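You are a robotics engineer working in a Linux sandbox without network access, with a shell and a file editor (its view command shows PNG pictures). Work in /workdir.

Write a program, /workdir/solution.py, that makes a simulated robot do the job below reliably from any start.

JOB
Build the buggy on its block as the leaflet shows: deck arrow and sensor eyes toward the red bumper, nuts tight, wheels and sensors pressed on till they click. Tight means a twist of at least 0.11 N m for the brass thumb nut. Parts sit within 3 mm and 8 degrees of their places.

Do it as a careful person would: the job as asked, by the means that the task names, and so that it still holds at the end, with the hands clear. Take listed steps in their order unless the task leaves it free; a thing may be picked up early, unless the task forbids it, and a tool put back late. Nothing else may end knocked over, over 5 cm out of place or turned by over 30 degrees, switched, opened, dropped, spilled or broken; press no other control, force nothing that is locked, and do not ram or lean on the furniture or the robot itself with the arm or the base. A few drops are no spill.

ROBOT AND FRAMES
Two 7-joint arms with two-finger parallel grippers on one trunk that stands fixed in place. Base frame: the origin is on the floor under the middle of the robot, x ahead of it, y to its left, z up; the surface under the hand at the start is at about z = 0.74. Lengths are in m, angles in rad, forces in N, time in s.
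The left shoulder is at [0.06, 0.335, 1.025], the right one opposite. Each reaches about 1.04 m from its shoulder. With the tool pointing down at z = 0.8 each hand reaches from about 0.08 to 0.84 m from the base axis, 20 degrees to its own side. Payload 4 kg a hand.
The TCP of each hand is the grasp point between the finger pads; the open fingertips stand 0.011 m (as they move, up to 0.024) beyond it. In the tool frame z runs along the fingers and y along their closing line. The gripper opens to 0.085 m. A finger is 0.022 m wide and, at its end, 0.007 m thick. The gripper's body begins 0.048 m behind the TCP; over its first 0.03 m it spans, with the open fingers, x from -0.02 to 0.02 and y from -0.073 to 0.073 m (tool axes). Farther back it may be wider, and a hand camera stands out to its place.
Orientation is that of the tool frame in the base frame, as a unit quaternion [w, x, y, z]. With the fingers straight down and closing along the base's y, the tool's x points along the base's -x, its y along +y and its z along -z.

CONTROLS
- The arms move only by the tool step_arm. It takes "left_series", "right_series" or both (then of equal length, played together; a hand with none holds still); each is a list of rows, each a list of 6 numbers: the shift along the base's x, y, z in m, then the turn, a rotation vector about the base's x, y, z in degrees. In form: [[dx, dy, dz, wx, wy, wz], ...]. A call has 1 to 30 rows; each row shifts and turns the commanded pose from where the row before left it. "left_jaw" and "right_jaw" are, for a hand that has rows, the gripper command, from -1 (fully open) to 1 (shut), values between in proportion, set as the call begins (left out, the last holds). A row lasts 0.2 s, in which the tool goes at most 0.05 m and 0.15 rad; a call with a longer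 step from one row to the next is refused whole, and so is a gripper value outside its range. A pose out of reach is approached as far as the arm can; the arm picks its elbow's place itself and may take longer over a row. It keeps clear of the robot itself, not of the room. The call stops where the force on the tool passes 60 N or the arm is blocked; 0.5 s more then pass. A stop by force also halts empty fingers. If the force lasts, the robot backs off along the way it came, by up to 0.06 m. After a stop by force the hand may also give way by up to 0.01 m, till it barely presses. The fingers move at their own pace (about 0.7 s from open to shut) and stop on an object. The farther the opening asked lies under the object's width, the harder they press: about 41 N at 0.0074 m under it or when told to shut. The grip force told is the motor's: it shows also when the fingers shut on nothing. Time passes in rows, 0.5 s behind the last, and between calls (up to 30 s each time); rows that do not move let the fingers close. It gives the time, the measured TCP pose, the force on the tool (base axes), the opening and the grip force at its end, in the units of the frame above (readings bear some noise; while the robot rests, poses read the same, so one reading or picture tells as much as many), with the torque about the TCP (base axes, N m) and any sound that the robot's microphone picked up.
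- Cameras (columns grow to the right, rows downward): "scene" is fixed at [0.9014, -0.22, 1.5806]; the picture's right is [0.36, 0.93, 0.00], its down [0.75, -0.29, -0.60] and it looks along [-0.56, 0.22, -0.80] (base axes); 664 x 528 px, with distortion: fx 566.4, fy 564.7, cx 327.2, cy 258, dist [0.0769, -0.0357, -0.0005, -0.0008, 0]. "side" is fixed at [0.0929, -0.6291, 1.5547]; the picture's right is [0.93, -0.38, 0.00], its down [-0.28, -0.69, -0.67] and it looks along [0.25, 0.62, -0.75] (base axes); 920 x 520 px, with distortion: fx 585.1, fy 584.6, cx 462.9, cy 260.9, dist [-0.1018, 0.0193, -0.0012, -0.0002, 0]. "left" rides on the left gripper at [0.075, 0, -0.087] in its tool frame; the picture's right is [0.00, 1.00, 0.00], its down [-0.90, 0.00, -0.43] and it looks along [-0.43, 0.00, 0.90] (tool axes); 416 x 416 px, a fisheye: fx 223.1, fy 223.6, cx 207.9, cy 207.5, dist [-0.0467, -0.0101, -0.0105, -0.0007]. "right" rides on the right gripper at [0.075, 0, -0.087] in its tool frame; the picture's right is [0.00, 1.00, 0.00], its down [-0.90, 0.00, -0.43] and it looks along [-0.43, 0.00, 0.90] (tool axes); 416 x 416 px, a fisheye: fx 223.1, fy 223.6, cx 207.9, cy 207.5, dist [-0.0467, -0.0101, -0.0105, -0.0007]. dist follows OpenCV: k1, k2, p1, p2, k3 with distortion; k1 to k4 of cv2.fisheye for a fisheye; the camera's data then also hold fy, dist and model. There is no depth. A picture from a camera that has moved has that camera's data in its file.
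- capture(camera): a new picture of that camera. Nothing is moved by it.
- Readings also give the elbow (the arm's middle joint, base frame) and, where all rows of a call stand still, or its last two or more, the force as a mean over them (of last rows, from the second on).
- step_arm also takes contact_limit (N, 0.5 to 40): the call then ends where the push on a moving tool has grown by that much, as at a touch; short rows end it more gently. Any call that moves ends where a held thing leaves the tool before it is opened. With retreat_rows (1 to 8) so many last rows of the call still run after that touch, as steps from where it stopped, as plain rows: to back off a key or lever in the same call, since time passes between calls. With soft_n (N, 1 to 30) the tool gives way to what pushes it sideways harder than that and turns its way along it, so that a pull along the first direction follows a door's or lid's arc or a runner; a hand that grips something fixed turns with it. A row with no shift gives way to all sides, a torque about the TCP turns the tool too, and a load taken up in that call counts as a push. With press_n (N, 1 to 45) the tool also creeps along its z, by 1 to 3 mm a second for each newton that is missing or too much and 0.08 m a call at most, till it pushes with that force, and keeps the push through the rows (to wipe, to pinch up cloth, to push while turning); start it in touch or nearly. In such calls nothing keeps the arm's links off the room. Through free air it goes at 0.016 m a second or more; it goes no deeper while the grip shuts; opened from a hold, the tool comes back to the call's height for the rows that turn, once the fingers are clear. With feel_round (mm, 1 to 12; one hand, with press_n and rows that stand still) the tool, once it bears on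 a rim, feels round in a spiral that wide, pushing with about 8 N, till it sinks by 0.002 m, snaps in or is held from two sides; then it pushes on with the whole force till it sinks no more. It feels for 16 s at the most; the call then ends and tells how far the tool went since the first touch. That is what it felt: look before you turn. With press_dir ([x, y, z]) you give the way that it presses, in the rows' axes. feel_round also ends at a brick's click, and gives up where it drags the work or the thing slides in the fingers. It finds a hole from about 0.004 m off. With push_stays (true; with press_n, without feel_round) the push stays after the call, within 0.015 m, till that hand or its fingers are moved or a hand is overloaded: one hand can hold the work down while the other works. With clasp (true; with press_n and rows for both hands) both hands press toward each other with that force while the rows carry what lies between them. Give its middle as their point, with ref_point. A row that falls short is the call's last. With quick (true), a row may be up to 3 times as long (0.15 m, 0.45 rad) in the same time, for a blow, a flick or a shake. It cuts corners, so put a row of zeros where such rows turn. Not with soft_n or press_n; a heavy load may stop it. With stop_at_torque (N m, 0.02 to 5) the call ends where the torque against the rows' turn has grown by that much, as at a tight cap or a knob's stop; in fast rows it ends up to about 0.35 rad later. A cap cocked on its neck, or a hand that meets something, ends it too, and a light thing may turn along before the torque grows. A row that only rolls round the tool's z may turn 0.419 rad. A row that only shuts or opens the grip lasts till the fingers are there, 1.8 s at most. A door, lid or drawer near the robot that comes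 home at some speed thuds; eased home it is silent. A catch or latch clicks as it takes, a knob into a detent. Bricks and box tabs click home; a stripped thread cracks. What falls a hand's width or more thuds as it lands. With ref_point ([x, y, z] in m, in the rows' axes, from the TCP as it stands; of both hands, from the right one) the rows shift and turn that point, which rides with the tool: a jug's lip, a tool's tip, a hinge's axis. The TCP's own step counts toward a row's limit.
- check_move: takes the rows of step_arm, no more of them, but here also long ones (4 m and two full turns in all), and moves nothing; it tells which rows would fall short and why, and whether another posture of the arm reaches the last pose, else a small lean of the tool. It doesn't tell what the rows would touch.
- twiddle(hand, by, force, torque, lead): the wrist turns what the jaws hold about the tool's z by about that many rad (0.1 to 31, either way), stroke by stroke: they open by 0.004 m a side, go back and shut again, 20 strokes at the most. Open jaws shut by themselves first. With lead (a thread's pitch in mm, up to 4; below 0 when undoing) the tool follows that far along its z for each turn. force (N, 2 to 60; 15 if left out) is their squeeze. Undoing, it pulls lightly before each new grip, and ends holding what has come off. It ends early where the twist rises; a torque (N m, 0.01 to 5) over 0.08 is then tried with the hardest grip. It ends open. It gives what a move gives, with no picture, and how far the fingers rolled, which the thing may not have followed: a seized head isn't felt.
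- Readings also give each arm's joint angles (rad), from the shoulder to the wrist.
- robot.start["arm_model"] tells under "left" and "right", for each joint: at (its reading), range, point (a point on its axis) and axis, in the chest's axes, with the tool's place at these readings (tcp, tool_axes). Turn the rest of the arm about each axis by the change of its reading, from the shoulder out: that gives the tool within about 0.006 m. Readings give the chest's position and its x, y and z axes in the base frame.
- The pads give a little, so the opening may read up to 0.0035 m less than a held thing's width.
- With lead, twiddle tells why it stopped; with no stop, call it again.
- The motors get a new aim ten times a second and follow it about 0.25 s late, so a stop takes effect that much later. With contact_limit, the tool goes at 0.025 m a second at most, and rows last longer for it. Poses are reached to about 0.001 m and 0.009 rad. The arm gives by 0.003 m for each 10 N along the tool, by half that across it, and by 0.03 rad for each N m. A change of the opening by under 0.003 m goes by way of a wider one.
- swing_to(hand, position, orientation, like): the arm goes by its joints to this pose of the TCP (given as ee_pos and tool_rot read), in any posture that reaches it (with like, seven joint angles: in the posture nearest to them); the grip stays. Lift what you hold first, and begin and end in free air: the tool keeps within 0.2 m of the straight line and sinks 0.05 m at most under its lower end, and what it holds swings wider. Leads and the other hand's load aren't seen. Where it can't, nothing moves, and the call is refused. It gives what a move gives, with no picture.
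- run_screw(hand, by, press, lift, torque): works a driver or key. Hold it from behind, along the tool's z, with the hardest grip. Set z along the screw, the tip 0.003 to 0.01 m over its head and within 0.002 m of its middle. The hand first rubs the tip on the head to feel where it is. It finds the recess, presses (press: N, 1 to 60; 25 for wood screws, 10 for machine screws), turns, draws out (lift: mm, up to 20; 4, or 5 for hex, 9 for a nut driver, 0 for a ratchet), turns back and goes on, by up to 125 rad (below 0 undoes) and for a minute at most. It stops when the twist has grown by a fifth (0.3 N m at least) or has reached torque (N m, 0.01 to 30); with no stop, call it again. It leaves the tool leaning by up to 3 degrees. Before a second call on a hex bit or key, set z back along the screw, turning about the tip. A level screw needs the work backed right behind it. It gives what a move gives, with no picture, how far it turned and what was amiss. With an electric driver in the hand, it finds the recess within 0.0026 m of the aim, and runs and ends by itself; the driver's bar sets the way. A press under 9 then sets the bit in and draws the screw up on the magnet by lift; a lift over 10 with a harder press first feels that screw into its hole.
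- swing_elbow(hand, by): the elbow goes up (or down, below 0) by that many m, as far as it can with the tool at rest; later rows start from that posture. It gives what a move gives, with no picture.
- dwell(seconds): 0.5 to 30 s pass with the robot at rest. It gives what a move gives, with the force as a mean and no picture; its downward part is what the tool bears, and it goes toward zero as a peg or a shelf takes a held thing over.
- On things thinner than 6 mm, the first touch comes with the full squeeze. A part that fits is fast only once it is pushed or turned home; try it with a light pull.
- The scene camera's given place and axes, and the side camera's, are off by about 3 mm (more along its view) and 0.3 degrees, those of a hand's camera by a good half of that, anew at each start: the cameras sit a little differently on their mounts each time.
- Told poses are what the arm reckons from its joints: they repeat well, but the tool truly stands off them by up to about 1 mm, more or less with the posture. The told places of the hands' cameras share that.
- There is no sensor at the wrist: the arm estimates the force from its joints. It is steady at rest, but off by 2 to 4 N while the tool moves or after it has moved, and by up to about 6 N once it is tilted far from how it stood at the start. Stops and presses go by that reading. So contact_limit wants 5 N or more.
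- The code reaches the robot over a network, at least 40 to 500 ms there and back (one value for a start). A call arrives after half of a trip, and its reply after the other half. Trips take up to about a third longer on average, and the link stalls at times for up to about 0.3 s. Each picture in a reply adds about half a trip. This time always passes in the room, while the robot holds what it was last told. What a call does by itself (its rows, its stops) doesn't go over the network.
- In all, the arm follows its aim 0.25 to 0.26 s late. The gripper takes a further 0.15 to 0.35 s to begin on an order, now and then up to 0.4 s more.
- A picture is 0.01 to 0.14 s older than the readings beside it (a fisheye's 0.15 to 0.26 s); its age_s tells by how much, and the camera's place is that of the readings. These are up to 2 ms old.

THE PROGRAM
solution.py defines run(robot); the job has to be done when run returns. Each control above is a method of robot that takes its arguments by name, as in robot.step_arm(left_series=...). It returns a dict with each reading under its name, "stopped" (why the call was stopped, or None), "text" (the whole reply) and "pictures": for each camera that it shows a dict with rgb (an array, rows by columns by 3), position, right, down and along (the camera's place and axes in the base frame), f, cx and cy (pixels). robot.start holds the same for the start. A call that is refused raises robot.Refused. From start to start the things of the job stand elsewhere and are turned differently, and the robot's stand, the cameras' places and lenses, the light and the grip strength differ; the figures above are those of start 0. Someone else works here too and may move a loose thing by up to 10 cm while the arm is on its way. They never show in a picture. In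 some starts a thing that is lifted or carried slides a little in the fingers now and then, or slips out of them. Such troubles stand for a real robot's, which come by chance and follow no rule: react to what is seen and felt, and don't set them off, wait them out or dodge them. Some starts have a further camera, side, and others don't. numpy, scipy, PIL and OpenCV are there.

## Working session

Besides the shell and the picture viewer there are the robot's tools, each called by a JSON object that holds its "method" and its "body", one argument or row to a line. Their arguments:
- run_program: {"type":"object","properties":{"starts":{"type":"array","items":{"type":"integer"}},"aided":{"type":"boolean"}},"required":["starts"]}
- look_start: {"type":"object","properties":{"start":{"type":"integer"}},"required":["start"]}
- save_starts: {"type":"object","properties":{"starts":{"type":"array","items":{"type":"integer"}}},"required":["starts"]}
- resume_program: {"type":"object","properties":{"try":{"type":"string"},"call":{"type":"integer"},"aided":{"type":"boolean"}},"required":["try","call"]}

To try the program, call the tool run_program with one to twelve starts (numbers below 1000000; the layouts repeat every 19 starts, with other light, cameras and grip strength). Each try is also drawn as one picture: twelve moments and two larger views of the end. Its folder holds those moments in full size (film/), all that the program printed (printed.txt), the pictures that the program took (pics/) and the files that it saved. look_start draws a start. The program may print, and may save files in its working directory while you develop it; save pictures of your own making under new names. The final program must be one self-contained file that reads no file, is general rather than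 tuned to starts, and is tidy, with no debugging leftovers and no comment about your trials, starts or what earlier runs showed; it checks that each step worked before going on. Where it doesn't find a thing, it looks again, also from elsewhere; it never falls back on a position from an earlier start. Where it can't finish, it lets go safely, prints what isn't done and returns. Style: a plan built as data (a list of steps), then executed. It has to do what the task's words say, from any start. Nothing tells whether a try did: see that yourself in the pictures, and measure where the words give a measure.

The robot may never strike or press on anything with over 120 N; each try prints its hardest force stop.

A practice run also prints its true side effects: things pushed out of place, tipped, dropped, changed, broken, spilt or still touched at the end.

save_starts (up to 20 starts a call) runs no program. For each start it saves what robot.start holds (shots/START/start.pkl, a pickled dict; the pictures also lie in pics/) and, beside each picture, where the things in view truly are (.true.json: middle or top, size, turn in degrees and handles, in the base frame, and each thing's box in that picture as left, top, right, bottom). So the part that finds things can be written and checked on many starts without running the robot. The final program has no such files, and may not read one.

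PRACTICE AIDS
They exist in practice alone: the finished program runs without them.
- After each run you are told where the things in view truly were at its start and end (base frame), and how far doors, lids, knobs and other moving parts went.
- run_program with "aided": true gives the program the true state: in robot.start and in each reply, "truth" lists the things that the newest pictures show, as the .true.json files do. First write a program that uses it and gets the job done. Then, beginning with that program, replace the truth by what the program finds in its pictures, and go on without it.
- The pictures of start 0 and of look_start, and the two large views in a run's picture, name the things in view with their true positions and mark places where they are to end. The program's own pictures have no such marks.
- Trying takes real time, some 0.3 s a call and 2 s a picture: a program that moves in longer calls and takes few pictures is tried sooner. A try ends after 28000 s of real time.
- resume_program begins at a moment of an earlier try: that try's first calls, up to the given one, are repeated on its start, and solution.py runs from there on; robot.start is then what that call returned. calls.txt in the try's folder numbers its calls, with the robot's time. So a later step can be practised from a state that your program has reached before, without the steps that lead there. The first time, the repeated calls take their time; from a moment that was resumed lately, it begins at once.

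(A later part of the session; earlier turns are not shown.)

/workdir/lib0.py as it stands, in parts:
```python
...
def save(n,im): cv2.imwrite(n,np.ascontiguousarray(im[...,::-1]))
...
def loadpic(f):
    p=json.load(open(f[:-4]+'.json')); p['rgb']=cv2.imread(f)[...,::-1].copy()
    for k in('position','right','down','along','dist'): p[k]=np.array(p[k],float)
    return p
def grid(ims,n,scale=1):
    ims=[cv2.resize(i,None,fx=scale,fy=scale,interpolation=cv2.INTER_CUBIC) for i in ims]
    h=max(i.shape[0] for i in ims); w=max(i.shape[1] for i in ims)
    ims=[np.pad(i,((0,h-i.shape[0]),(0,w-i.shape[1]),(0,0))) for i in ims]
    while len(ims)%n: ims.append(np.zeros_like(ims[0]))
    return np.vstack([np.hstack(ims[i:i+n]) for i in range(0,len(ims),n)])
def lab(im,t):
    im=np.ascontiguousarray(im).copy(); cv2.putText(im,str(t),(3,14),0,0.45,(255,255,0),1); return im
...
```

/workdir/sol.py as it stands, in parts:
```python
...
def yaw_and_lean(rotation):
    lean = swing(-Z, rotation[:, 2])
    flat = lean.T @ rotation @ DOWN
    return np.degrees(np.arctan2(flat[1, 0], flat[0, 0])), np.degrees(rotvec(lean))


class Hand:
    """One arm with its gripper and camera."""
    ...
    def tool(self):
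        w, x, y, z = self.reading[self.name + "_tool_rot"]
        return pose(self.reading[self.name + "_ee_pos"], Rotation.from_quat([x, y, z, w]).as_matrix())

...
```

```bash
cd /workdir && cat src/30_hand.py src/40_bench.py; cat build.sh; cat dev.py; cat d1.py
```

```text
# ---------------------------------------------------------------- moving

STILL = [0.0] * 6
UPPER_ARM, FOREARM, WRIST_TO_TCP = 0.421, 0.314, 0.31


class Trouble(Exception):
    """A step didn't work; it may work when tried anew."""


def tool_rotation(yaw, lean=(0, 0, 0)):
    """Fingers down, turned by yaw degrees, then leant by a rotation vector in degrees."""
    return Rotation.from_rotvec(np.radians(lean)).as_matrix() @ turn(Z, yaw) @ DOWN


def yaw_and_lean(rotation):
    lean = swing(-Z, rotation[:, 2])
    flat = lean.T @ rotation @ DOWN
    return np.degrees(np.arctan2(flat[1, 0], flat[0, 0])), np.degrees(rotvec(lean))


class Hand:
    """One arm with its gripper and camera."""

    def __init__(self, robot, name):
        self.robot, self.name, self.reading = robot, name, robot.start
        model = robot.start["arm_model"][name]
        self.shoulder = np.array(robot.start["chest position"]) + model["point"][1]
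        self.roll_sign = -np.sign(np.dot(model["axis"][6], np.array(model["tool_axes"])[:, 2]))
        self.aim = self.tool
        self.camera = inverse(self.tool) @ View(robot.start["pictures"][name]).told
        self.mount, self.balance = np.eye(4), np.ones(3, np.float32)

    @property
    def tool(self):
        w, x, y, z = self.reading[self.name + "_tool_rot"]
        return pose(self.reading[self.name + "_ee_pos"], Rotation.from_quat([x, y, z, w]).as_matrix())

    @property
    def opening(self):
        return self.reading[self.name + "_grip_width"]

    @property
    def force(self):
        return np.array(self.reading[self.name + "_ft_force"])

    def posture(self, tool):
        """With the elbow up: the wrist's distance from the shoulder, its bend, and its roll from mid-range."""
        to_wrist = tool[:3, 3] - WRIST_TO_TCP * tool[:3, 2] - self.shoulder
        span, way = np.linalg.norm(to_wrist), unit(to_wrist)
        along = np.clip((span ** 2 + FOREARM ** 2 - UPPER_ARM ** 2) / (2 * span * FOREARM), -1, 1)
        forearm = along * way - np.sqrt(1 - along ** 2) * unit(Z - way * way[2])
        local = forearm @ tool[:3, :3]
        return span, angle_between(forearm, tool[:3, 2]), np.degrees(np.arctan2(local[1], local[0]))

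    def strain(self, tool):
        """How awkward a pose is for the arm: 0 is easy, and from 10 on it is likely out of reach."""
        span, bend, roll = self.posture(tool)
        return (10 * ramp(span, 0.33, 0.245) ** 2 + 10 * ramp(span, 0.66, 0.728) ** 2 + 10 * ramp(bend, 95, 118) ** 2
                + 5 * ramp(bend, 30, 5) ** 2 + 10 * ramp(abs(roll), 110, 175) ** 2)

    def route(self, waypoints, start=None):
        """Poses close together through the waypoints, with the wrist rolling the way that its range allows."""
        here = self.aim if start is None else start
        roll = self.posture(here)[2]
        if start is None:
            roll = np.degrees(self.roll_sign * self.reading[self.name + "_joint angles"][6])
        poses = [here]
        for goal, step in waypoints:
            (yaw, lean), (goal_yaw, goal_lean) = yaw_and_lean(here[:3, :3]), yaw_and_lean(goal[:3, :3])
            by, goal_roll = wrapped(goal_yaw - yaw), self.posture(goal)[2]
            if abs(by) > 20:
                by += 360 * np.round((goal_roll - roll - by) / 360)
            roll = goal_roll if abs(by) > 20 else roll + wrapped(goal_roll - roll)
            count = max(distance(goal, here) / step, (abs(by) + np.linalg.norm(goal_lean - lean)) / 8.2)
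            count = int(np.ceil(count + 1e-6))
            for k in np.arange(1, count + 1) / count:
                poses.append(pose(here[:3, 3] + k * (goal[:3, 3] - here[:3, 3]),
                                  tool_rotation(yaw + k * by, lean + k * (goal_lean - lean))))
            here = goal
        return poses

    @staticmethod
    def rows(poses):
        steps = np.array([difference(after, before) for before, after in zip(poses, poses[1:])])
        return np.c_[steps[:, :3], np.degrees(steps[:, 3:])].tolist()

    def can_follow(self, poses):
        """Asks the robot whether the arm gets through these poses, the first of which is the present aim."""
        picks = np.unique(np.linspace(0, len(poses) - 1, 30).round().astype(int))
        try:
            reply = self.robot.check_move(**{self.name + "_series": self.rows([poses[i] for i in picks])})
        except self.robot.Refused:
            return False
        return "fall short" not in reply["text"]

    def call(self, control, **arguments):
        self.reading = getattr(self.robot, control)(**arguments)
        return self.reading

    def play(self, rows, opening=None, **options):
        """Runs rows, and tells whether they ran to their end."""
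        if opening is not None:
            options[self.name + "_jaw"] = float(np.clip(1 - 2 * opening / FULL_OPENING, -1, 1))
        for first in range(0, len(rows), 30):
            self.call("step_arm", **{self.name + "_series": rows[first:first + 30]}, **options)
            for row in rows[first:first + 30]:
                self.aim = nudged(self.aim, np.r_[row[:3], np.radians(row[3:])])
            off = difference(self.tool, self.aim)
            astray = np.linalg.norm(off[:3]) > 4 * MM or np.linalg.norm(off[3:]) > 0.04
            if self.reading["stopped"] or astray:
                self.aim = self.tool
                return False
        return True

    def move(self, *waypoints, opening=None, rest=0, **options):
        """Goes through waypoints, each a pose and the length of a row on the way to it."""
        return self.play(self.rows(self.route(waypoints)) + [STILL] * rest, opening, **options)

    def set_opening(self, opening):
        self.play([STILL], opening)

    def look(self):
        picture = self.robot.capture(camera=self.name)["pictures"][self.name]
        view = View(picture, self.mount, placed(gripper(self.opening)[:-2], self.tool))
        view.balance, view.tool = self.balance, self.tool
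        return view


# ---------------------------------------------------------------- what lies where

TABLE_HEIGHT = 0.74
# How far a fit may move a part from its guess: in mm along x, y and z, and in degrees about them.
LYING, LEANING = (3, 3, 0.05, 0.05, 0.05, 8), (3, 3, 0.5, 2, 2, 8)
ALIKE = [NEUTRAL, ("blue", "navy"), ("yellow", "brass", "wood"), ("red", "pink")]


@dataclass(eq=False)
class Part:
    kind: Kind
    frame: np.ndarray

    @property
    def solids(self):
        return placed(self.kind.solids, self.frame)

    @property
    def middle(self):
        return carry(self.frame, self.kind.middle)


def nearest_views(views, point, count):
    seeing = [view for view in views if view.shows(point[None])[0]]
    return sorted(seeing, key=lambda view: np.linalg.norm(view.eye - point))[:count]


def level_grid(low, high, step, height):
    xs, ys = np.meshgrid(np.arange(low[0], high[0], step), np.arange(low[1], high[1], step), indexing="ij")
    return np.stack([xs, ys, np.full(xs.shape, height)], -1)


def evidence(views, colours, points, known=()):
    """How much each point of a grid has these colours, over the views in which nothing known accounts for that."""
    flat = points.reshape(-1, 3)
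    alike = set(colours).union(*(group for group in ALIKE if set(group) & set(colours)))
    misleading = [solid.grown(3 * MM) for solid in known if solid.colour in alike]
    total, weights = np.zeros(len(flat)), np.full(len(flat), 1 / 0.45 ** 3)
    for view in views:
        ranges = np.linalg.norm(flat - view.eye, axis=1)
        seen = np.flatnonzero(ranges < 2 * (view.eye[2] - flat[:, 2]))
        seen = seen[view.behind(known).shows(flat[seen])]
        seen = seen[first_hit(misleading, view.eye, unit(flat[seen] - view.eye))[1] < 0]
        total[seen] += sample(view.likeness(colours), view.project(points)).ravel()[seen] / ranges[seen] ** 3
        weights[seen] += 1 / ranges[seen] ** 3
    return (total / weights).reshape(points.shape[:2]).astype(np.float32)


class Bench:
    """The mat, the leaflet, the buggy so far and the loose parts."""

    def __init__(self, chassis):
        self.chassis = chassis
        self.mat = chassis @ inverse(BLOCK)
        self.leaflet = []
        self.mounted = []       # parts with their frames in that of the chassis
        self.loose = []

    @property
    def table_height(self):
        return self.mat[2, 3] - 8 * MM

    def floors(self):
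        return placed(MAT, self.mat) + [Solid(pose((0.5, 0, self.table_height - 0.05)), np.array([1, 1, 0.05]), False)]

    def buggy(self):
        """Its solids in the frame of the chassis."""
        return CHASSIS + [solid for part in self.mounted for solid in part.solids]

    def solids(self, without=None):
        loose = [solid for part in self.loose if part is not without for solid in part.solids]
        return placed(HOLDERS, self.mat) + self.leaflet + placed(self.buggy(), self.chassis) + loose

    def ground(self, points):
        """The height of the mat, the table or the buggy's top plate under each point."""
        plates = [CHASSIS[0]] + [part.solids[0] for part in self.mounted if part.kind.name == "deck"]
        eye, flat = np.array([0.5, 0, 100.0]), points.reshape(-1, 3)
        rays = unit(flat - eye)
        depth = first_hit(placed(plates, self.chassis) + self.floors(), eye, rays)[0]
        return (eye[2] + depth * rays[:, 2]).reshape(points.shape[:-1])

    def lying(self, kind, point, rotation):
        """The frame of a part that lies flat, turned like this, on what is under the point."""
        frame = pose(point - rotation @ kind.middle, rotation)
        return shifted(frame, Z * (self.ground(point) - carry(frame, kind.skin)[:, 2].min()))

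    def bridging(self, kind, point, rotation):
        """Its frames, one for each near edge of the mat, if it has tipped over that edge onto the table."""
        frames, local = [], carry(inverse(self.mat), point)
        for axis in (0, 1):
            if -0.3 * kind.size < abs(local[axis]) - MAT[0].half[axis] < kind.size:
                edge, options = np.cross(Z, self.mat[:3, axis] * np.sign(local[axis])), []
                for tilt in range(6, 37, 3):
                    frame = pose(point - turn(edge, tilt) @ rotation @ kind.middle, turn(edge, tilt) @ rotation)
                    skin = carry(frame, kind.skin)
                    options.append(shifted(frame, Z * (self.ground(skin) - skin[:, 2]).max()))
                frames.append(min(options, key=lambda frame: carry(frame, kind.middle)[2]))
        return frames

    def sightings(self, kind, views, known):
        """Spots with the colour of a kind and about its size, the likeliest first."""
        step = max(2 * MM, kind.size / 12)
        eyes = np.array([view.eye for view in views])
        points = level_grid(eyes.min(0) - 0.25, eyes.max(0) + 0.25, step, self.table_height)
        points[..., 2] = self.ground(points) + min(0.4 * kind.size, 25 * MM) + 18 * MM * (kind.name == "scanner")
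        found = evidence(views, kind.colours[:1], points, known)
        inner, outer = (cv2.GaussianBlur(found, (0, 0), share * kind.size / step) for share in (0.4, 1.0))
        table = evidence(views, ("wood", "green", "blue", "orange"), points)
        merit = (inner - outer) * ramp(cv2.GaussianBlur(table, (0, 0), 1.5 * kind.size / step), 0.15, 0.3)
        peaks = np.argwhere((merit == cv2.dilate(merit, np.ones((7, 7)))) & (merit > 0.08))
        return [points[i, j] for i, j in sorted(peaks, key=lambda peak: -merit[tuple(peak)])]

    def refit(self, kind, frame, views, spread, reach, axes=np.eye(3)):
        """Fits a part near a frame, and rates the fit by its edges and its colours from 0 to about 1."""
        result = fit(views, kind.solids, kind.colours, frame, spread, reach, axes)
        suits = cover(views, kind.solids, kind.colours, result.frame) if result.support else 0
        return result.frame, np.sqrt(max(suits, 0) * result.support / 0.7)

    def identify(self, kind, point, views):
        """The frame in which a part best explains what the views show near a point, and its rating."""
        best, step = (None, 0.0), max(1.5, kind.size / MM / 10)
        for rank, rest in enumerate(kind.rests):
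            on_end = kind.is_round and abs(rest[2, 2]) > 0.999
            yaws = [0] if on_end else range(0, 360 if len(kind.turns) in (1, len(ROUND)) else 180, 15)
            guesses = [self.lying(kind, point, self.mat[:3, :3] @ turn(Z, yaw) @ rest) for yaw in yaws]
            slid = [slide(views, kind.solids, kind.colours, guess, 6 * step, step) for guess in guesses]
            for guess, _ in sorted(slid, key=lambda pair: -pair[1])[:2]:
                middle, rotation = carry(guess, kind.middle), guess[:3, :3]
                poses = [(self.lying(kind, middle, rotation), LYING, 0)]
                poses += [(frame, LEANING, 0.04) for frame in self.bridging(kind, middle, rotation)]
                for frame, spread, doubt in poses:
                    frame = slide(views, kind.solids, kind.colours, frame, 3 * step, step)[0]
                    frame, rating = self.refit(kind, frame, views, spread, 4)
                    best = max(best, (frame, rating - doubt - 0.08 * (rank > 0)), key=lambda pair: pair[1])
            if best[1] > 0.7:
                break
        return best

    def tidy(self, kind, frame):
        """The frame with a round part spun so that its y lies level."""
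        if not kind.is_round:
            return frame
        axis = frame[:3, 2] * (-1 if len(kind.turns) > len(ROUND) and frame[2, 2] < 0 else 1)
        level = unit(np.cross(Z, axis) if abs(axis[2]) < 0.99 else np.cross(axis, self.mat[:3, 0]))
        return pose(frame[:3, 3], np.stack([np.cross(level, axis), level, axis], 1))

    def search(self, kind, views, count):
        """Adds up to so many parts of a kind that the views show and that aren't known yet."""
        known, found = self.solids(), []
        hidden = [view.behind(known) for view in views]
        for point in self.sightings(kind, views, known)[:count + 8]:
            close = nearest_views(hidden, point + 3 * MM * Z, 3)
            if close and all(np.linalg.norm(point - part.middle) > kind.size for _, part in found):
                frame, rating = self.identify(kind, point, close)
                DEBUG(kind.name, point, frame, rating)
                if rating > 0.45:
                    found.append((rating, Part(kind, self.tidy(kind, frame))))
            if sum(rating > 0.6 for rating, _ in found) >= count:
                break
        parts = [part for _, part in sorted(found, key=lambda pair: -pair[0])[:count]]
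        self.loose += parts
        return parts

    def find_leaflet(self, views):
        """Looks for the leaflet beyond the mat; its pictures of parts would mislead, and the hands must miss it."""
        start = self.mat[:3, 3] + [0.26, 0, -8 * MM]
        rough, _ = max((slide(views, LEAFLET, "white", pose(start, turn(Z, yaw)), 300, 20) for yaw in range(-24, 25, 8)),
                       key=lambda pair: pair[1])
        close, merit = max((slide(views, LEAFLET, "white", rough @ pose(rotation=turn(Z, yaw)), 30, 6) for yaw in (-3, 0, 3)),
                           key=lambda pair: pair[1])
        if merit > 0.4:
            frame = fit(views, LEAFLET, "white", close, (10, 10, 0.5, 0.1, 0.1, 3), 8).frame
            self.leaflet = placed(LEAFLET + LEAFLET_STAND, frame)
        return merit


def DEBUG(*a):
    pass


#!/bin/bash
# build.sh [extra dev files...]
cd /workdir; cat src/*.py > sol.py; cat sol.py "$@" > solution.py
from lib0 import loadpic,save,grid,lab,glob,json,pickle,os
import lib0
from sol import *
np.set_printoptions(precision=4,suppress=True,linewidth=170)
CAM=pose((0.075,0,-0.087),Rotation.from_matrix(np.array([[0,1,0],[-0.9026,0,-0.4305],[-0.4305,0,0.9026]]).T).as_matrix())
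def pic(run,n): return loadpic(glob.glob('runs/%03d_*/pics/%03d_*.png'%(run,n))[0])
def V(run,n,w=0.085,mount=np.eye(4)):
    v=View(pic(run,n),mount); v.hiders=placed(gripper(w),v.told@inverse(CAM))[:-2]; return v
def overlay(v,solids,frame,colour,size=500,margin=10,text='',gamma=0.75):
    e=visible_edges(v,solids,frame,colour)
    allp=v.project(np.vstack([s.corners() for s in placed(solids,frame)]))
    lo=np.clip(allp.min(0)-margin,0,415); hi=np.clip(allp.max(0)+margin,0,415); c=(lo+hi)/2; k=size/max((hi-lo).max(),20)
    M=np.array([[k,0,size/2-k*c[0]],[0,k,size/2-k*c[1]]])
    im=cv2.warpAffine((255*(v.rgb/255)**gamma).astype(np.uint8),M,(size,size),flags=cv2.INTER_CUBIC)
    if len(e[0]):
        px,n,miss,w=find_edges(v,frame,e,colour,2)
        for a,b,ww in zip(px,px+n*miss[:,None],w):
            a=tuple(np.round((a@M[:,:2].T+M[:,2])*16).astype(int)); b=tuple(np.round((b@M[:,:2].T+M[:,2])*16).astype(int))
            if ww>0.1: cv2.line(im,a,b,(255,0,255),1,cv2.LINE_AA,4)
            cv2.circle(im,a,16,(0,255,0) if ww>0.1 else (255,0,0),-1,cv2.LINE_AA,4)
    return lab(im,text)
def desc(T):
    return '(%.1f %.1f %.1f) yaw %.2f tilt %.2f'%(*(T[:3,3]*1000),np.degrees(np.arctan2(T[1,0],T[0,0])),angle_between(T[:3,2],Z))
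def loadlog(d):
    out=[]
    for h,tag,o,w in pickle.load(open('runs/%s/log.pkl'%d,'rb')):
        if isinstance(o,dict):
            v=View.__new__(View); v.__dict__.update(o); v.rgb=v.rgb.astype(np.float32); v.maps={}
            v.hiders=placed(gripper(w)[:-2],v.tool); v.hand=h; v.tag=tag; v.opening=w; o=v
        out.append((h,tag,o,w))
    return out
def truth(s):
    out={}
    for f in glob.glob('shots/%d/pics/*.true.json'%(s%19)):
        j=json.load(open(f))
        for t in (j['things'] if 'things' in j else next(v for v in j.values() if isinstance(v,list))):
            out[(t['name'],tuple(np.round(t['centre'],3)))]=t
    return list(out.values())
def calviews(s,tags=('cal','survey','over')):
    C=pickle.load(open('cal.pkl','rb')); out=[]
    for h,t,v,w in loadlog('006_start%d'%s):
        if t in tags: v.frame=v.told@C[s,h][1]; v.balance=C[s,h][2]; out.append(v)
    return out
def aspic(v,gamma=0.75):
    return dict(position=v.eye,right=v.frame[:3,0],down=v.frame[:3,1],along=v.frame[:3,2],f=v.focal[0],fy=v.focal[1],cx=v.centre[0],cy=v.centre[1],dist=v.lens,model='fisheye',rgb=(255*np.clip(v.rgb*v.balance/255,0,1)**gamma).astype(np.uint8))
def wire(v,solids,size=400,margin=8,text='',gamma=0.75,col=(255,0,255)):
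    allp=v.project(np.vstack([s.corners() for s in solids]))
    lo=np.clip(allp.min(0)-margin,0,415); hi=np.clip(allp.max(0)+margin,0,415); c=(lo+hi)/2; k=size/max((hi-lo).max(),20)
    M=np.array([[k,0,size/2-k*c[0]],[0,k,size/2-k*c[1]]])
    im=cv2.warpAffine(aspic(v,gamma)['rgb'],M,(size,size),flags=cv2.INTER_CUBIC)
    for s in solids:
        p=s.edges(v.eye,7*np.linalg.norm(s.frame[:3,3]-v.eye)/v.focal[0]/k)[0]
        p=p[first_hit(solids,v.eye,unit(p-v.eye))[0]>np.linalg.norm(p-v.eye,axis=1)-3e-4]
        for a in v.project(p): cv2.circle(im,tuple(np.round((a@M[:,:2].T+M[:,2])*16).astype(int)),13,col,-1,cv2.LINE_AA,4)
    return lab(im,text)
def nearest(vs,p,n):
    return sorted([v for v in vs if v.shows(np.array([p]))[0]],key=lambda v:np.linalg.norm(v.eye-p))[:n]
from dev import *
import sol,time,sys
C=pickle.load(open('cal.pkl','rb'))
COUNTS=dict(deck=1,motor=4,battery=1,wheel=4,scanner=1,sonar=1,nut=4,spacer=4)
def dbg(n,p,f,r): print('   ',n,(p*1000).round(),None if f is None else desc(f),round(r,2))
sol.DEBUG=dbg
ims=[]
for s in map(int,sys.argv[1:]):
    vs=calviews(s,('survey',)); T=C[s,'right'][0]; B=Bench(pose([*T[:2,3],0.776],turn(Z,np.degrees(np.arctan2(T[1,0],T[0,0])))))
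    t=time.time(); print(B.find_leaflet(vs),desc(B.leaflet[0].frame),time.time()-t)
    for k,n in COUNTS.items():
        t=time.time(); ps=B.search(KINDS[k],vs,n); print(k,len(ps),round(time.time()-t,1))
        for p in ps[:1 if k in('motor',) else 2 if k=='wheel' else 4]: ims.append(wire(nearest(vs,p.middle,1)[0],p.solids,220,5,k))
    pickle.dump(B,open('bench%d.pkl'%s,'wb'))
save('v/a.png',grid(ims,8))
```

```bash
cd /workdir; cat t_survey.py; ls runs
```

```text
import pickle, time
def find_chassis(view):
    level=0.74+0.036
    xs,ys=np.meshgrid(np.arange(0.1,0.9,0.002),np.arange(-0.7,0.7,0.002),indexing='ij')
    P=np.stack([xs,ys,0*xs+level],-1)
    blue=sample(view.likeness('blue'),view.project(P))*view.shows(P.reshape(-1,3)).reshape(xs.shape)
    m=cv2.morphologyEx((blue>0.3).astype(np.uint8),cv2.MORPH_CLOSE,np.ones((9,9)))
    best=None
    for c in cv2.findContours(m,cv2.RETR_EXTERNAL,cv2.CHAIN_APPROX_NONE)[0]:
        if cv2.contourArea(c)<2500: continue
        (cx,cy),(a,b),ang=cv2.minAreaRect(P[c[:,0,1],c[:,0,0],:2].astype(np.float32))
        for yaw in (ang+90*(b>a),ang+90*(b>a)+180):
            f=fit([view],CHASSIS,'blue',pose((cx,cy,level-0.002),turn(Z,yaw)),(10,10,8,0.3,0.3,4),6)
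            red=sample(view.likeness('red'),view.project(carry(f.frame,[[0.0985,y,0.004] for y in(-.02,0,.02)]))[None]).mean()
            print('chassis',f.frame[:3,3],f.support,red)
            if best is None or f.support+red>best[0]: best=(f.support+red,f.frame)
    return best[1]
def run(robot):
    hands={n:Hand(robot,n) for n in('left','right')}; L,R=hands['left'],hands['right']
    log=[]
    def go(h,p,yaw,lean=(0,0,0),tag=None,opening=None):
        g=pose(p,tool_rotation(yaw,lean)); ok=h.move((g,0.045),rest=2 if tag else 0,opening=opening)
        r=h.reading
        print(h.name,tag,np.round(p,3),yaw,lean,ok,r['time'],np.round(h.posture(g),2),np.round(np.degrees(r[h.name+'_joint angles'])),r[h.name+'_elbow'],'' if ok else r['text'][-300:])
        if tag:
            v=h.look(); log.append((h.name,tag,v,h.opening)); return v
    park={'left':(0.42,0.42,1.02),'right':(0.42,-0.56,1.02)}
    go(L,park['left'],180)
    v=go(R,(0.42,-0.1,1.03),200,tag='over')
    C=find_chassis(v); c=C[:3,3]
    for h,s in((R,-1),(L,1)):
        az=30*-s
        for yaw,lean in((az+80,(0,0,0)),(az+130,(25,0,0)),(az+180,(0,0,0)),(az+230,(-25,0,0)),(az+280,(0,0,0))):
            Rr=tool_rotation(yaw,lean)
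            go(h,c-Rr@[0.055,0,0.075],yaw,lean,'cal')
        go(h,c+[0,0,0.06],az+280,opening=0.004)
        go(h,c+[0,0,0.031],az+280)
        h.move((pose(c+[0,0,0.015],h.aim[:3,:3]),0.002),contact_limit=6)
        print('touch',h.tool[:3,3],h.force); log.append((h.name,'touch',h.tool,h.opening))
        go(h,c+[0,0,0.1],az+280,opening=0.085)
        for dx,dy in((-0.13,0.1),(-0.13,0.33),(0.08,0.33),(0.08,0.1)):
            yaw=270 if s<0 else 90
            go(h,(max(c[0]+dx,0.33),c[1]+s*(dy-0.04),0.93),yaw,tag='survey')
        go(h,park[h.name],180)
    for l in log:
        if isinstance(l[2],View): l[2].maps={}; l[2].rgb=l[2].rgb.astype(np.uint8); l[2].hiders=[]
    pickle.dump([(a,b,c.__dict__ if isinstance(c,View) else c,d) for a,b,c,d in log],open('log.pkl','wb'))
002_start0
003_start0
004_start0
005_start0
006_start2
006_start4
006_start5
```

View /workdir/start0/pics/000_scene.png

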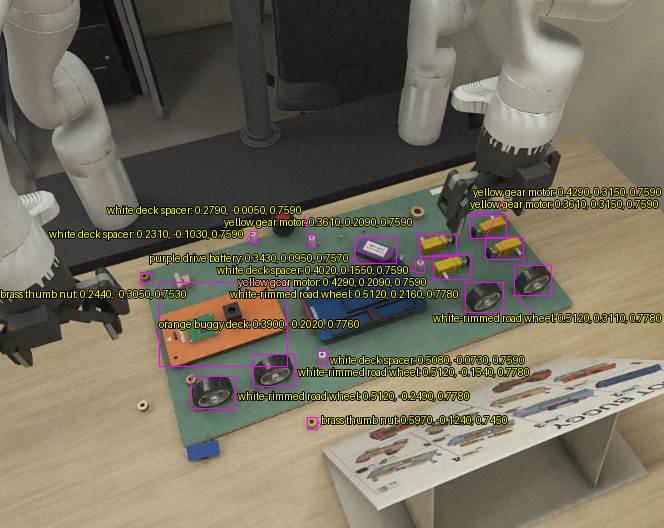

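View /workdir/start0/pics/000_side.png

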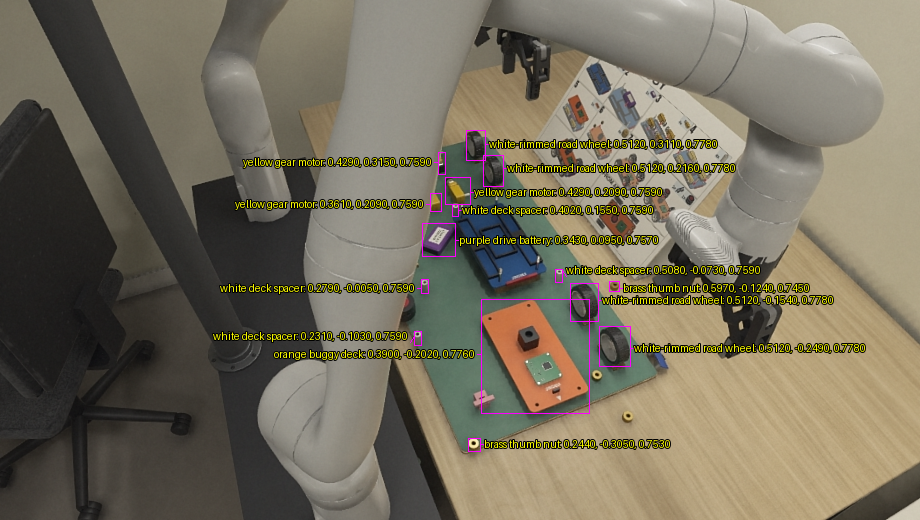

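```bash
cd /workdir && ls -lat v | head -40; ls runs/*/pics | head -80; cat lib0.py | head -80
```

```text
total 32540
-rw-r--r-- 1 agent agent 1900996 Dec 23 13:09 a.png
drwxr-xr-x 8 agent agent    4096 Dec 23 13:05 ..
-rw-r--r-- 1 agent agent 2858770 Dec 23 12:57 b.png
-rw-r--r-- 1 agent agent 3961329 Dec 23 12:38 a5.png
drwxr-xr-x 2 agent agent    4096 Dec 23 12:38 .
-rw-r--r-- 1 agent agent 3925807 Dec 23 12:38 a4.png
-rw-r--r-- 1 agent agent 4026974 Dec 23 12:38 a2.png
-rw-r--r-- 1 agent agent 2248115 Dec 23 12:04 g2.png
-rw-r--r-- 1 agent agent 2280248 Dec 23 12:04 g1.png
-rw-r--r-- 1 agent agent 2033965 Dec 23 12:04 g2b.png
-rw-r--r-- 1 agent agent 2127225 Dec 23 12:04 g2a.png
-rw-r--r-- 1 agent agent 1869365 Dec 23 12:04 g1b.png
-rw-r--r-- 1 agent agent 2069031 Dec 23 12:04 g1a.png
-rw-r--r-- 1 agent agent 2062177 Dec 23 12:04 g0b.png
-rw-r--r-- 1 agent agent 1919318 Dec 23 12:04 g0a.png
runs/002_start0/pics:
000_left.json
000_left.png
000_right.json
000_right.png
000_scene.json
000_scene.png
000_side.json
000_side.png
002_left.json
002_left.png
004_left.json
004_left.png
007_left.json
007_left.png
009_left.json
009_left.png
011_left.json
011_left.png
014_left.json
014_left.png
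016_left.json
016_left.png

runs/003_start0/pics:
000_left.json
000_left.png
000_right.json
000_right.png
000_scene.json
000_scene.png
000_side.json
000_side.png
003_left.json
003_left.png
006_left.json
006_left.png
008_left.json
008_left.png
010_left.json
010_left.png
013_left.json
013_left.png
015_left.json
015_left.png
019_left.json
019_left.png
021_left.json
021_left.png
023_left.json
023_left.png
026_left.json
026_left.png
028_left.json
028_left.png
030_left.json
030_left.png
033_left.json
033_left.png
035_left.json
035_left.png
039_left.json
039_left.png
042_left.json
042_left.png
048_right.json
048_right.png
050_right.json
050_right.png
053_right.json
053_right.png
055_right.json
055_right.png
058_right.json
058_right.png
063_right.json
063_right.png
066_right.json
066_right.png
069_right.json
import pickle, numpy as np, cv2
def project(p, X):
    X=np.asarray(X,float); d=X-np.asarray(p['position'])
    x=d@np.asarray(p['right']); y=d@np.asarray(p['down']); z=d@np.asarray(p['along'])
    k=np.asarray(p.get('dist',[0]*5))
    if p.get('model')=='fisheye':
        r=np.hypot(x,y)+1e-12; th=np.arctan2(r,z); t2=th*th
        s=th*(1+t2*(k[0]+t2*(k[1]+t2*(k[2]+t2*k[3]))))/r
        u,v=x*s,y*s
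        bad=th>1.25
    else:
        a,b=x/z,y/z; r2=a*a+b*b; g=1+r2*(k[0]+r2*(k[1]+r2*k[4]))
        u=a*g+2*k[2]*a*b+k[3]*(r2+2*a*a); v=b*g+k[2]*(r2+2*b*b)+2*k[3]*a*b
        bad=(z<0)|(r2>1.5)
    uv=np.stack([p['cx']+p['f']*u,p['cy']+p.get('fy',p['f'])*v],-1)
    uv[bad]=-1000
    return uv
def ortho(p,x0,x1,y0,y1,z,res):
    xs=np.arange(x1,x0,-res); ys=np.arange(y1,y0,-res)
    X=np.stack([np.repeat(xs[:,None],len(ys),1),np.repeat(ys[None],len(xs),0),np.full((len(xs),len(ys)),z)],-1)
    uv=project(p,X).astype(np.float32)
    return cv2.remap(p['rgb'],uv[...,0],uv[...,1],cv2.INTER_CUBIC)
def save(n,im): cv2.imwrite(n,np.ascontiguousarray(im[...,::-1]))
import json,glob,os
def loadpic(f):
    p=json.load(open(f[:-4]+'.json')); p['rgb']=cv2.imread(f)[...,::-1].copy()
    for k in('position','right','down','along','dist'): p[k]=np.array(p[k],float)
    return p
def grid(ims,n,scale=1):
    ims=[cv2.resize(i,None,fx=scale,fy=scale,interpolation=cv2.INTER_CUBIC) for i in ims]
    h=max(i.shape[0] for i in ims); w=max(i.shape[1] for i in ims)
    ims=[np.pad(i,((0,h-i.shape[0]),(0,w-i.shape[1]),(0,0))) for i in ims]
    while len(ims)%n: ims.append(np.zeros_like(ims[0]))
    return np.vstack([np.hstack(ims[i:i+n]) for i in range(0,len(ims),n)])
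def lab(im,t):
    im=np.ascontiguousarray(im).copy(); cv2.putText(im,str(t),(3,14),0,0.45,(255,255,0),1); return im
def pinhole(p,target=None,fov=60,n=600,up=None,uv=None):
    """re-render a picture as a pinhole view toward target"""
    if uv is not None: a=ray(p,uv)
    else: a=np.asarray(target,float)-p['position']
    a=a/np.linalg.norm(a)
    dn=p['down'] if up is None else -np.asarray(up,float)
    r=np.cross(dn,a); r/=np.linalg.norm(r); dn=np.cross(a,r)
    t=np.tan(np.radians(fov/2)); g=(np.arange(n)-(n-1)/2)/(n/2)*t
    X=p['position']+a+g[None,:,None]*r+g[:,None,None]*dn
    m=project(p,X).astype(np.float32)
    return cv2.remap(p['rgb'],m[...,0],m[...,1],cv2.INTER_CUBIC)
def ray(p,uv):
    uv=np.asarray(uv,float); sh=uv.shape[:-1]; uv=uv.reshape(-1,1,2)
    K=np.array([[p['f'],0,p['cx']],[0,p.get('fy',p['f']),p['cy']],[0,0,1]])
    if p.get('model')=='fisheye': n=cv2.fisheye.undistortPoints(uv,K,np.asarray(p['dist'],float)[:4])
    else: n=cv2.undistortPoints(uv,K,np.asarray(p['dist'],float))
    n=n.reshape(-1,2); d=n[:,:1]*p['right']+n[:,1:]*p['down']+p['along']
    return (d/np.linalg.norm(d,axis=1,keepdims=True)).reshape(sh+(3,))
def ortho_ax(p,x0,x1,y0,y1,z,res,tick=0.01):
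    im=ortho(p,x0,x1,y0,y1,z,res).copy()
    for x in np.arange(np.ceil(x0/tick)*tick,x1,tick):
        r=int(round((x1-x)/res)); cv2.line(im,(0,r),(8,r),(255,255,0),1); cv2.putText(im,'%d'%round(x*1000),(10,r+4),0,0.35,(255,255,0),1)
    for y in np.arange(np.ceil(y0/tick)*tick,y1,tick):
        c=int(round((y1-y)/res)); cv2.line(im,(c,0),(c,8),(255,255,0),1); cv2.putText(im,'%d'%round(y*1000),(c-10,20),0,0.35,(255,255,0),1)
    return im
def tri(obs):
    A=np.zeros((3,3)); b=np.zeros(3)
    for p,uv in obs:
        d=ray(p,uv); M=np.eye(3)-np.outer(d,d); A+=M; b+=M@p['position']
    X=np.linalg.solve(A,b)
    return X,[float(np.round(np.linalg.norm(project(p,X[None])[0]-uv),2)) for p,uv in obs]
def sweep(ps,x,y,half,zs,res=0.0004):
    """height at which a patch agrees best between views"""
    out=[]
    for z in zs:
        o=[ortho(p,x-half[0],x+half[0],y-half[1],y+half[1],z,res).astype(float) for p in ps]
        o=[cv2.GaussianBlur(a,(0,0),1)-cv2.GaussianBlur(a,(0,0),5) for a in o]
        o=[a/np.sqrt((a*a).sum()) for a in o]
        out.append(np.mean([(o[i]*o[j]).sum() for i in range(len(o)) for j in range(i)]))
    i=int(np.argmax(out)); return round(float(zs[i]),4),round(float(out[i]),2)
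def planeview(p,o,ex,ey,r,res,tick=0.01):
    """view of the plane through o; r=(a0,a1,b0,b1) along ex (columns) and ey (rows)"""
    a=np.arange(r[0],r[1],res); b=np.arange(r[2],r[3],res)
    X=np.asarray(o)+a[None,:,None]*np.asarray(ex)+b[:,None,None]*np.asarray(ey)
```

```bash
cd /workdir && cat > e1.py <<'E'
from dev import *
B=pickle.load(open('bench4.pkl','rb'))
fs=sorted(glob.glob('runs/002_start0/pics/0*_left.png'))
ims=[lab(loadpic(f)['rgb'],f[-12:]) for f in fs]
save('v/a.png',grid(ims,4))
E
python e1.py
```

```text
(no output)
```

View /workdir/v/a.png

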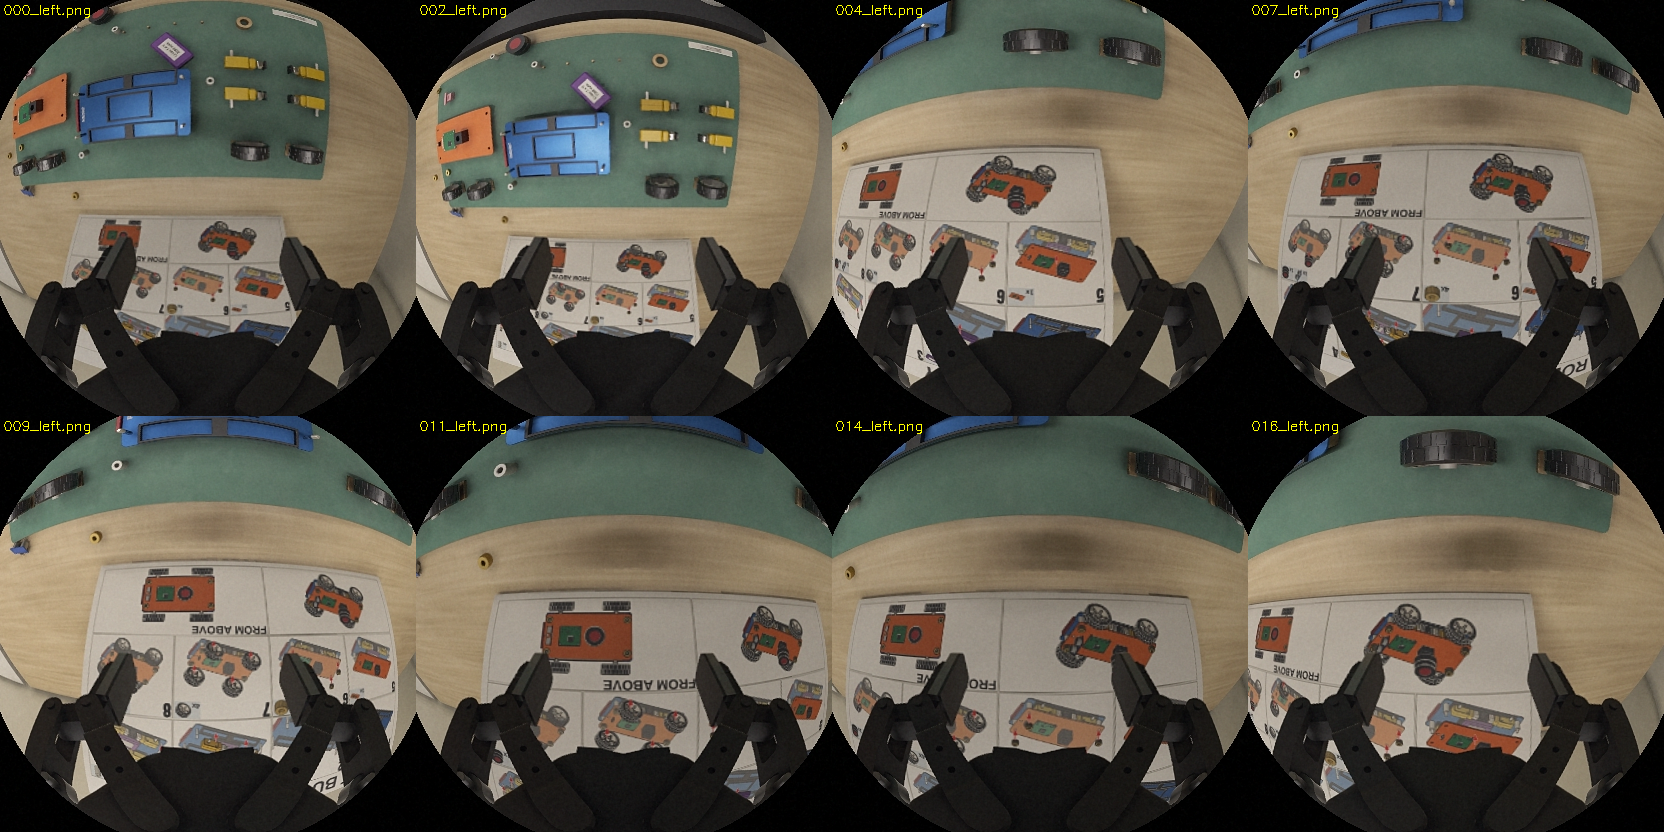

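```bash
cd /workdir && cat > e1.py <<'E'
from dev import *
for s in range(19):
    S=pickle.load(open('shots/%d/start.pkl'%s,'rb'))
    o=[]
    for n in('left','right'):
        class R: start=S
        h=Hand(R,n); y,l=yaw_and_lean(h.tool[:3,:3])
        o.append('%s y%4.0f l%2.0f %s'%(h.tool[:3,3].round(2),y,np.linalg.norm(l),np.degrees(S[n+'_joint angles']).round().astype(int)))
    print(s,*o,np.round(S['chest position'],3))
print(np.degrees(S['arm_model']['left']['range']).round().tolist(), S.keys())
E
python e1.py; grep -E "cal|survey" runs/006_start2/printed.txt | cut -c1-170 | head -20; head -5 runs/006_start2/calls.txt | cut -c1-200
```

```text
0 [0.52 0.15 1.02] y   0 l 0 [ -1  31 -38  75  19  80 144] [ 0.5  -0.37  1.01] y   0 l 0 [  29   26   52   89  -21   75 -154] [ 0.    -0.     1.025]
1 [0.45 0.3  1.08] y  -0 l 0 [-43  26 -73  86  25  87 150] [ 0.45 -0.07  1.04] y   0 l 0 [ 21  24 -19  78   8  79 140] [-0.     0.     1.025]
2 [0.53 0.11 1.01] y   0 l 0 [  8  34 -31  71  17  80 142] [ 0.39 -0.25  1.11] y   0 l 0 [123 -27  78  93  26  93 135] [-0.    -0.     1.025]
3 [0.38 0.01 1.01] y   0 l 0 [ 39  21  -8  87   3  72 133] [ 0.42 -0.52  1.1 ] y   0 l 0 [   1   14   38   83   -8   86 -143] [-0.     0.     1.025]
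4 [0.42 0.19 1.11] y   0 l 0 [  5  11 -20  84   4  86 155] [ 0.52 -0.17  1.04] y   0 l 0 [ -6  31 -45  75  22  82 143] [0.    0.    1.025]
5 [0.43 0.15 1.11] y   0 l 0 [  8  15 -23  79   6  87 149] [ 0.42 -0.19  1.1 ] y   0 l 0 [-16  16 -50  84  12  86 146] [-0.    -0.     1.025]
6 [0.47 0.27 1.01] y   0 l 0 [-22  21 -42  92  15  72 157] [ 0.51 -0.18  1.01] y   0 l 0 [-10  32 -48  81  23  77 142] [-0.     0.     1.025]
7 [0.42 0.19 1.09] y   0 l 0 [ -9  14 -39  87   8  83 150] [ 0.51 -0.18  1.03] y  -0 l 0 [ -9  31 -47  78  23  80 142] [0.    0.    1.025]
8 [0.44 0.14 1.11] y  -0 l 0 [  2  19 -37  76  11  89 143] [ 0.43 -0.16  1.08] y  -0 l 0 [ -5  18 -41  83  12  83 144] [ 0.    -0.     1.025]
9 [0.54 0.04 1.08] y   0 l 0 [ 23  37 -17  50  10  94 144] [ 0.5  -0.43  1.04] y  -0 l 0 [  27   28   63   84  -25   83 -144] [0.    0.    1.025]
10 [0.45 0.11 1.07] y   0 l 0 [ 11  21 -27  79  10  83 142] [ 0.52 -0.36  1.03] y   0 l 0 [  32   29   59   83  -25   82 -153] [-0.     0.     1.025]
11 [0.43 0.15 1.08] y   0 l 0 [ -3  18 -40  82  12  84 144] [ 0.47 -0.27  1.06] y   0 l 0 [-37  34 -79  84  33  89 140] [-0.    -0.     1.025]
12 [ 0.38 -0.    1.11] y   0 l 0 [ 48  20   3  69  -1  91 135] [ 0.37 -0.49  1.03] y   0 l 0 [  -2    7   30  103   -4   70 -147] [0.    0.    1.025]
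13 [0.44 0.14 1.1 ] y   0 l 0 [  9  16 -24  79   7  86 148] [ 0.48 -0.25  1.02] y   0 l 0 [-32  33 -70  89  32  80 140] [-0.    -0.     1.025]
14 [0.54 0.06 1.08] y   0 l 0 [ 17  37 -28  52  17  94 141] [ 0.46 -0.42  1.11] y   0 l 0 [  33   21   69   81  -20   91 -145] [0.    0.    1.025]
15 [0.45 0.11 1.07] y   0 l 0 [ 12  21 -27  79   9  82 142] [ 0.41 -0.2   1.11] y  -0 l 0 [-27  17 -63  84  15  88 145] [0.    0.    1.025]
16 [0.54 0.02 1.09] y   0 l 0 [ 30  39  -7  41   4 100 145] [ 0.47 -0.57  1.04] y   0 l 0 [ -10   24   32   80  -12   79 -138] [ 0.    -0.     1.025]
17 [0.47 0.28 1.01] y   0 l 0 [ -9  18 -22  93   7  71 166] [ 0.45 -0.09  1.1 ] y   0 l 0 [ 17  21 -23  71   8  89 142] [-0.    -0.     1.025]
18 [0.51 0.18 1.03] y   0 l 0 [-11  31 -48  78  23  81 143] [ 0.49 -0.23  1.01] y   0 l 0 [-25  32 -62  87  29  78 141] [ 0.    -0.     1.025]
[[-175.0, 175.0], [-126.0, 126.0], [-175.0, 175.0], [2.0, 145.0], [-175.0, 175.0], [-117.0, 117.0], [-175.0, 175.0]] dict_keys(['stopped', 'text', 'time', 'left_ee_pos', 'left_tool_rot', 'left_ft_force', 'left_ft_torque', 'left_grip_width', 'left_finger_force', 'left_joint angles', 'left_elbow', 'right_ee_pos', 'right_tool_rot', 'right_ft_force', 'right_ft_torque', 'right_grip_width', 'right_finger_force', 'right_joint angles', 'right_elbow', 'chest position', 'chest axes', 'pictures', 'arm_model'])
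right cal [ 0.519 -0.018  0.849] 110 (0, 0, 0) False 14.3 [   0.57   56.54 -104.26] [ 175.  -67.   92.   85.   66.   90. -128.] [0.443, -0.3491, 1.198] f reach, approache
right cal [ 0.486 -0.084  0.85 ] 160 (25, 0, 0) True 17.2 [ 0.45 39.77 -3.85] [151. -82.  81. 107.  75.  72. -99.] [0.4291, -0.5232, 1.0871] 
right cal [ 0.49  -0.097  0.849] 210 (0, 0, 0) True 20.7 [ 0.5  48.87  1.57] [167. -75.  86.  96.  75.  92. -54.] [0.457, -0.411, 1.139] 
right cal [ 0.528 -0.087  0.864] 260 (-25, 0, 0) False 22.8 [ 0.61 77.85 34.21] [175. -74.  91.  86.  75. 100. -31.] [0.4609, -0.3519, 1.1511] f reach, approached as far 
right cal [ 0.573 -0.111  0.849] 310 (0, 0, 0) True 26.4 [  0.57  56.87 107.01] [168. -79.  85.  80.  80.  97.  61.] [0.465, -0.4019, 1.114] 
right survey [ 0.408 -0.129  0.93 ] 270 (0, 0, 0) True 35.2 [ 0.45 54.66 60.04] [160. -60.  81. 107.  59.  89.   1.] [0.4038, -0.446, 1.2382] 
right survey [ 0.408 -0.359  0.93 ] 270 (0, 0, 0) True 37.8 [ 0.41 51.83 95.35] [124. -68.  69. 116.  61.  98.  24.] [0.286, -0.645, 1.1889] 
right survey [ 0.618 -0.359  0.93 ] 270 (0, 0, 0) True 40.3 [ 0.59 68.64 93.32] [143. -70.  84.  74.  72. 101.  51.] [0.3809, -0.5569, 1.1749] 
right survey [ 0.618 -0.129  0.93 ] 270 (0, 0, 0) True 42.9 [ 0.63 72.92 70.32] [170. -69.  90.  64.  71. 100.  34.] [0.4459, -0.3858, 1.1821] 
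left cal [ 0.573 -0.027  0.849] 50 (0, 0, 0) True 50.6 [  0.64  67.81 -94.73] [ 25.  55. -24.  59.  21.  69.  83.] [0.3761, 0.192, 1.266] 
left cal [ 0.528 -0.052  0.864] 100 (25, 0, 0) True 54.1 [  0.71 100.44 -32.38] [46. 66. -5. 34. 21. 99. 31.] [0.3301, 0.057, 1.1959] 
left cal [ 0.49  -0.042  0.849] 150 (0, 0, 0) True 57.5 [ 0.59 59.35 11.29] [ 39.  46.  -3.  76.   3.  59. -13.] [0.2971, 0.1461, 1.319] 
left cal [ 0.486 -0.055  0.85 ] 200 (-25, 0, 0) True 61.0 [ 0.51 38.34 24.58] [ 25.  41. -10.  94. -26.  36. -31.] [0.31, 0.221, 1.3451] 
left cal [ 0.519 -0.121  0.849] 250 (0, 0, 0) True 64.4 [  0.66  71.22 114.88] [  53.   56.   22.   55.  -19.   72. -104.] [0.2771, 0.0531, 1.256] 
left survey [ 0.408 -0.009  0.93 ] 90 (0, 0, 0) True 76.3 [  0.53  61.83 -45.2 ] [ 32.  31. -19.  89.  11.  62.  36.] [0.247, 0.2211, 1.3859] 
left survey [0.408 0.221 0.93 ] 90 (0, 0, 0) True 79.0 [  0.42  52.86 -71.73] [  2.  17. -18. 111.   6.  53.  66.] [0.1802, 0.331, 1.4279] 
left survey [0.618 0.221 0.93 ] 90 (0, 0, 0) True 81.4 [  0.61  70.41 -78.38] [  4.  41. -14.  69.   9.  70.  73.] [0.3359, 0.3169, 1.342] 
left survey [ 0.618 -0.009  0.93 ] 90 (0, 0, 0) True 84.0 [  0.69  84.57 -58.26] [ 27.  54. -12.  42.  10.  84.  54.] [0.367, 0.1791, 1.2701] 
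1 5.2 s step_arm
2 10.4 s step_arm
3 10.6 s capture
4 14.3 s step_arm
5 14.6 s capture
```

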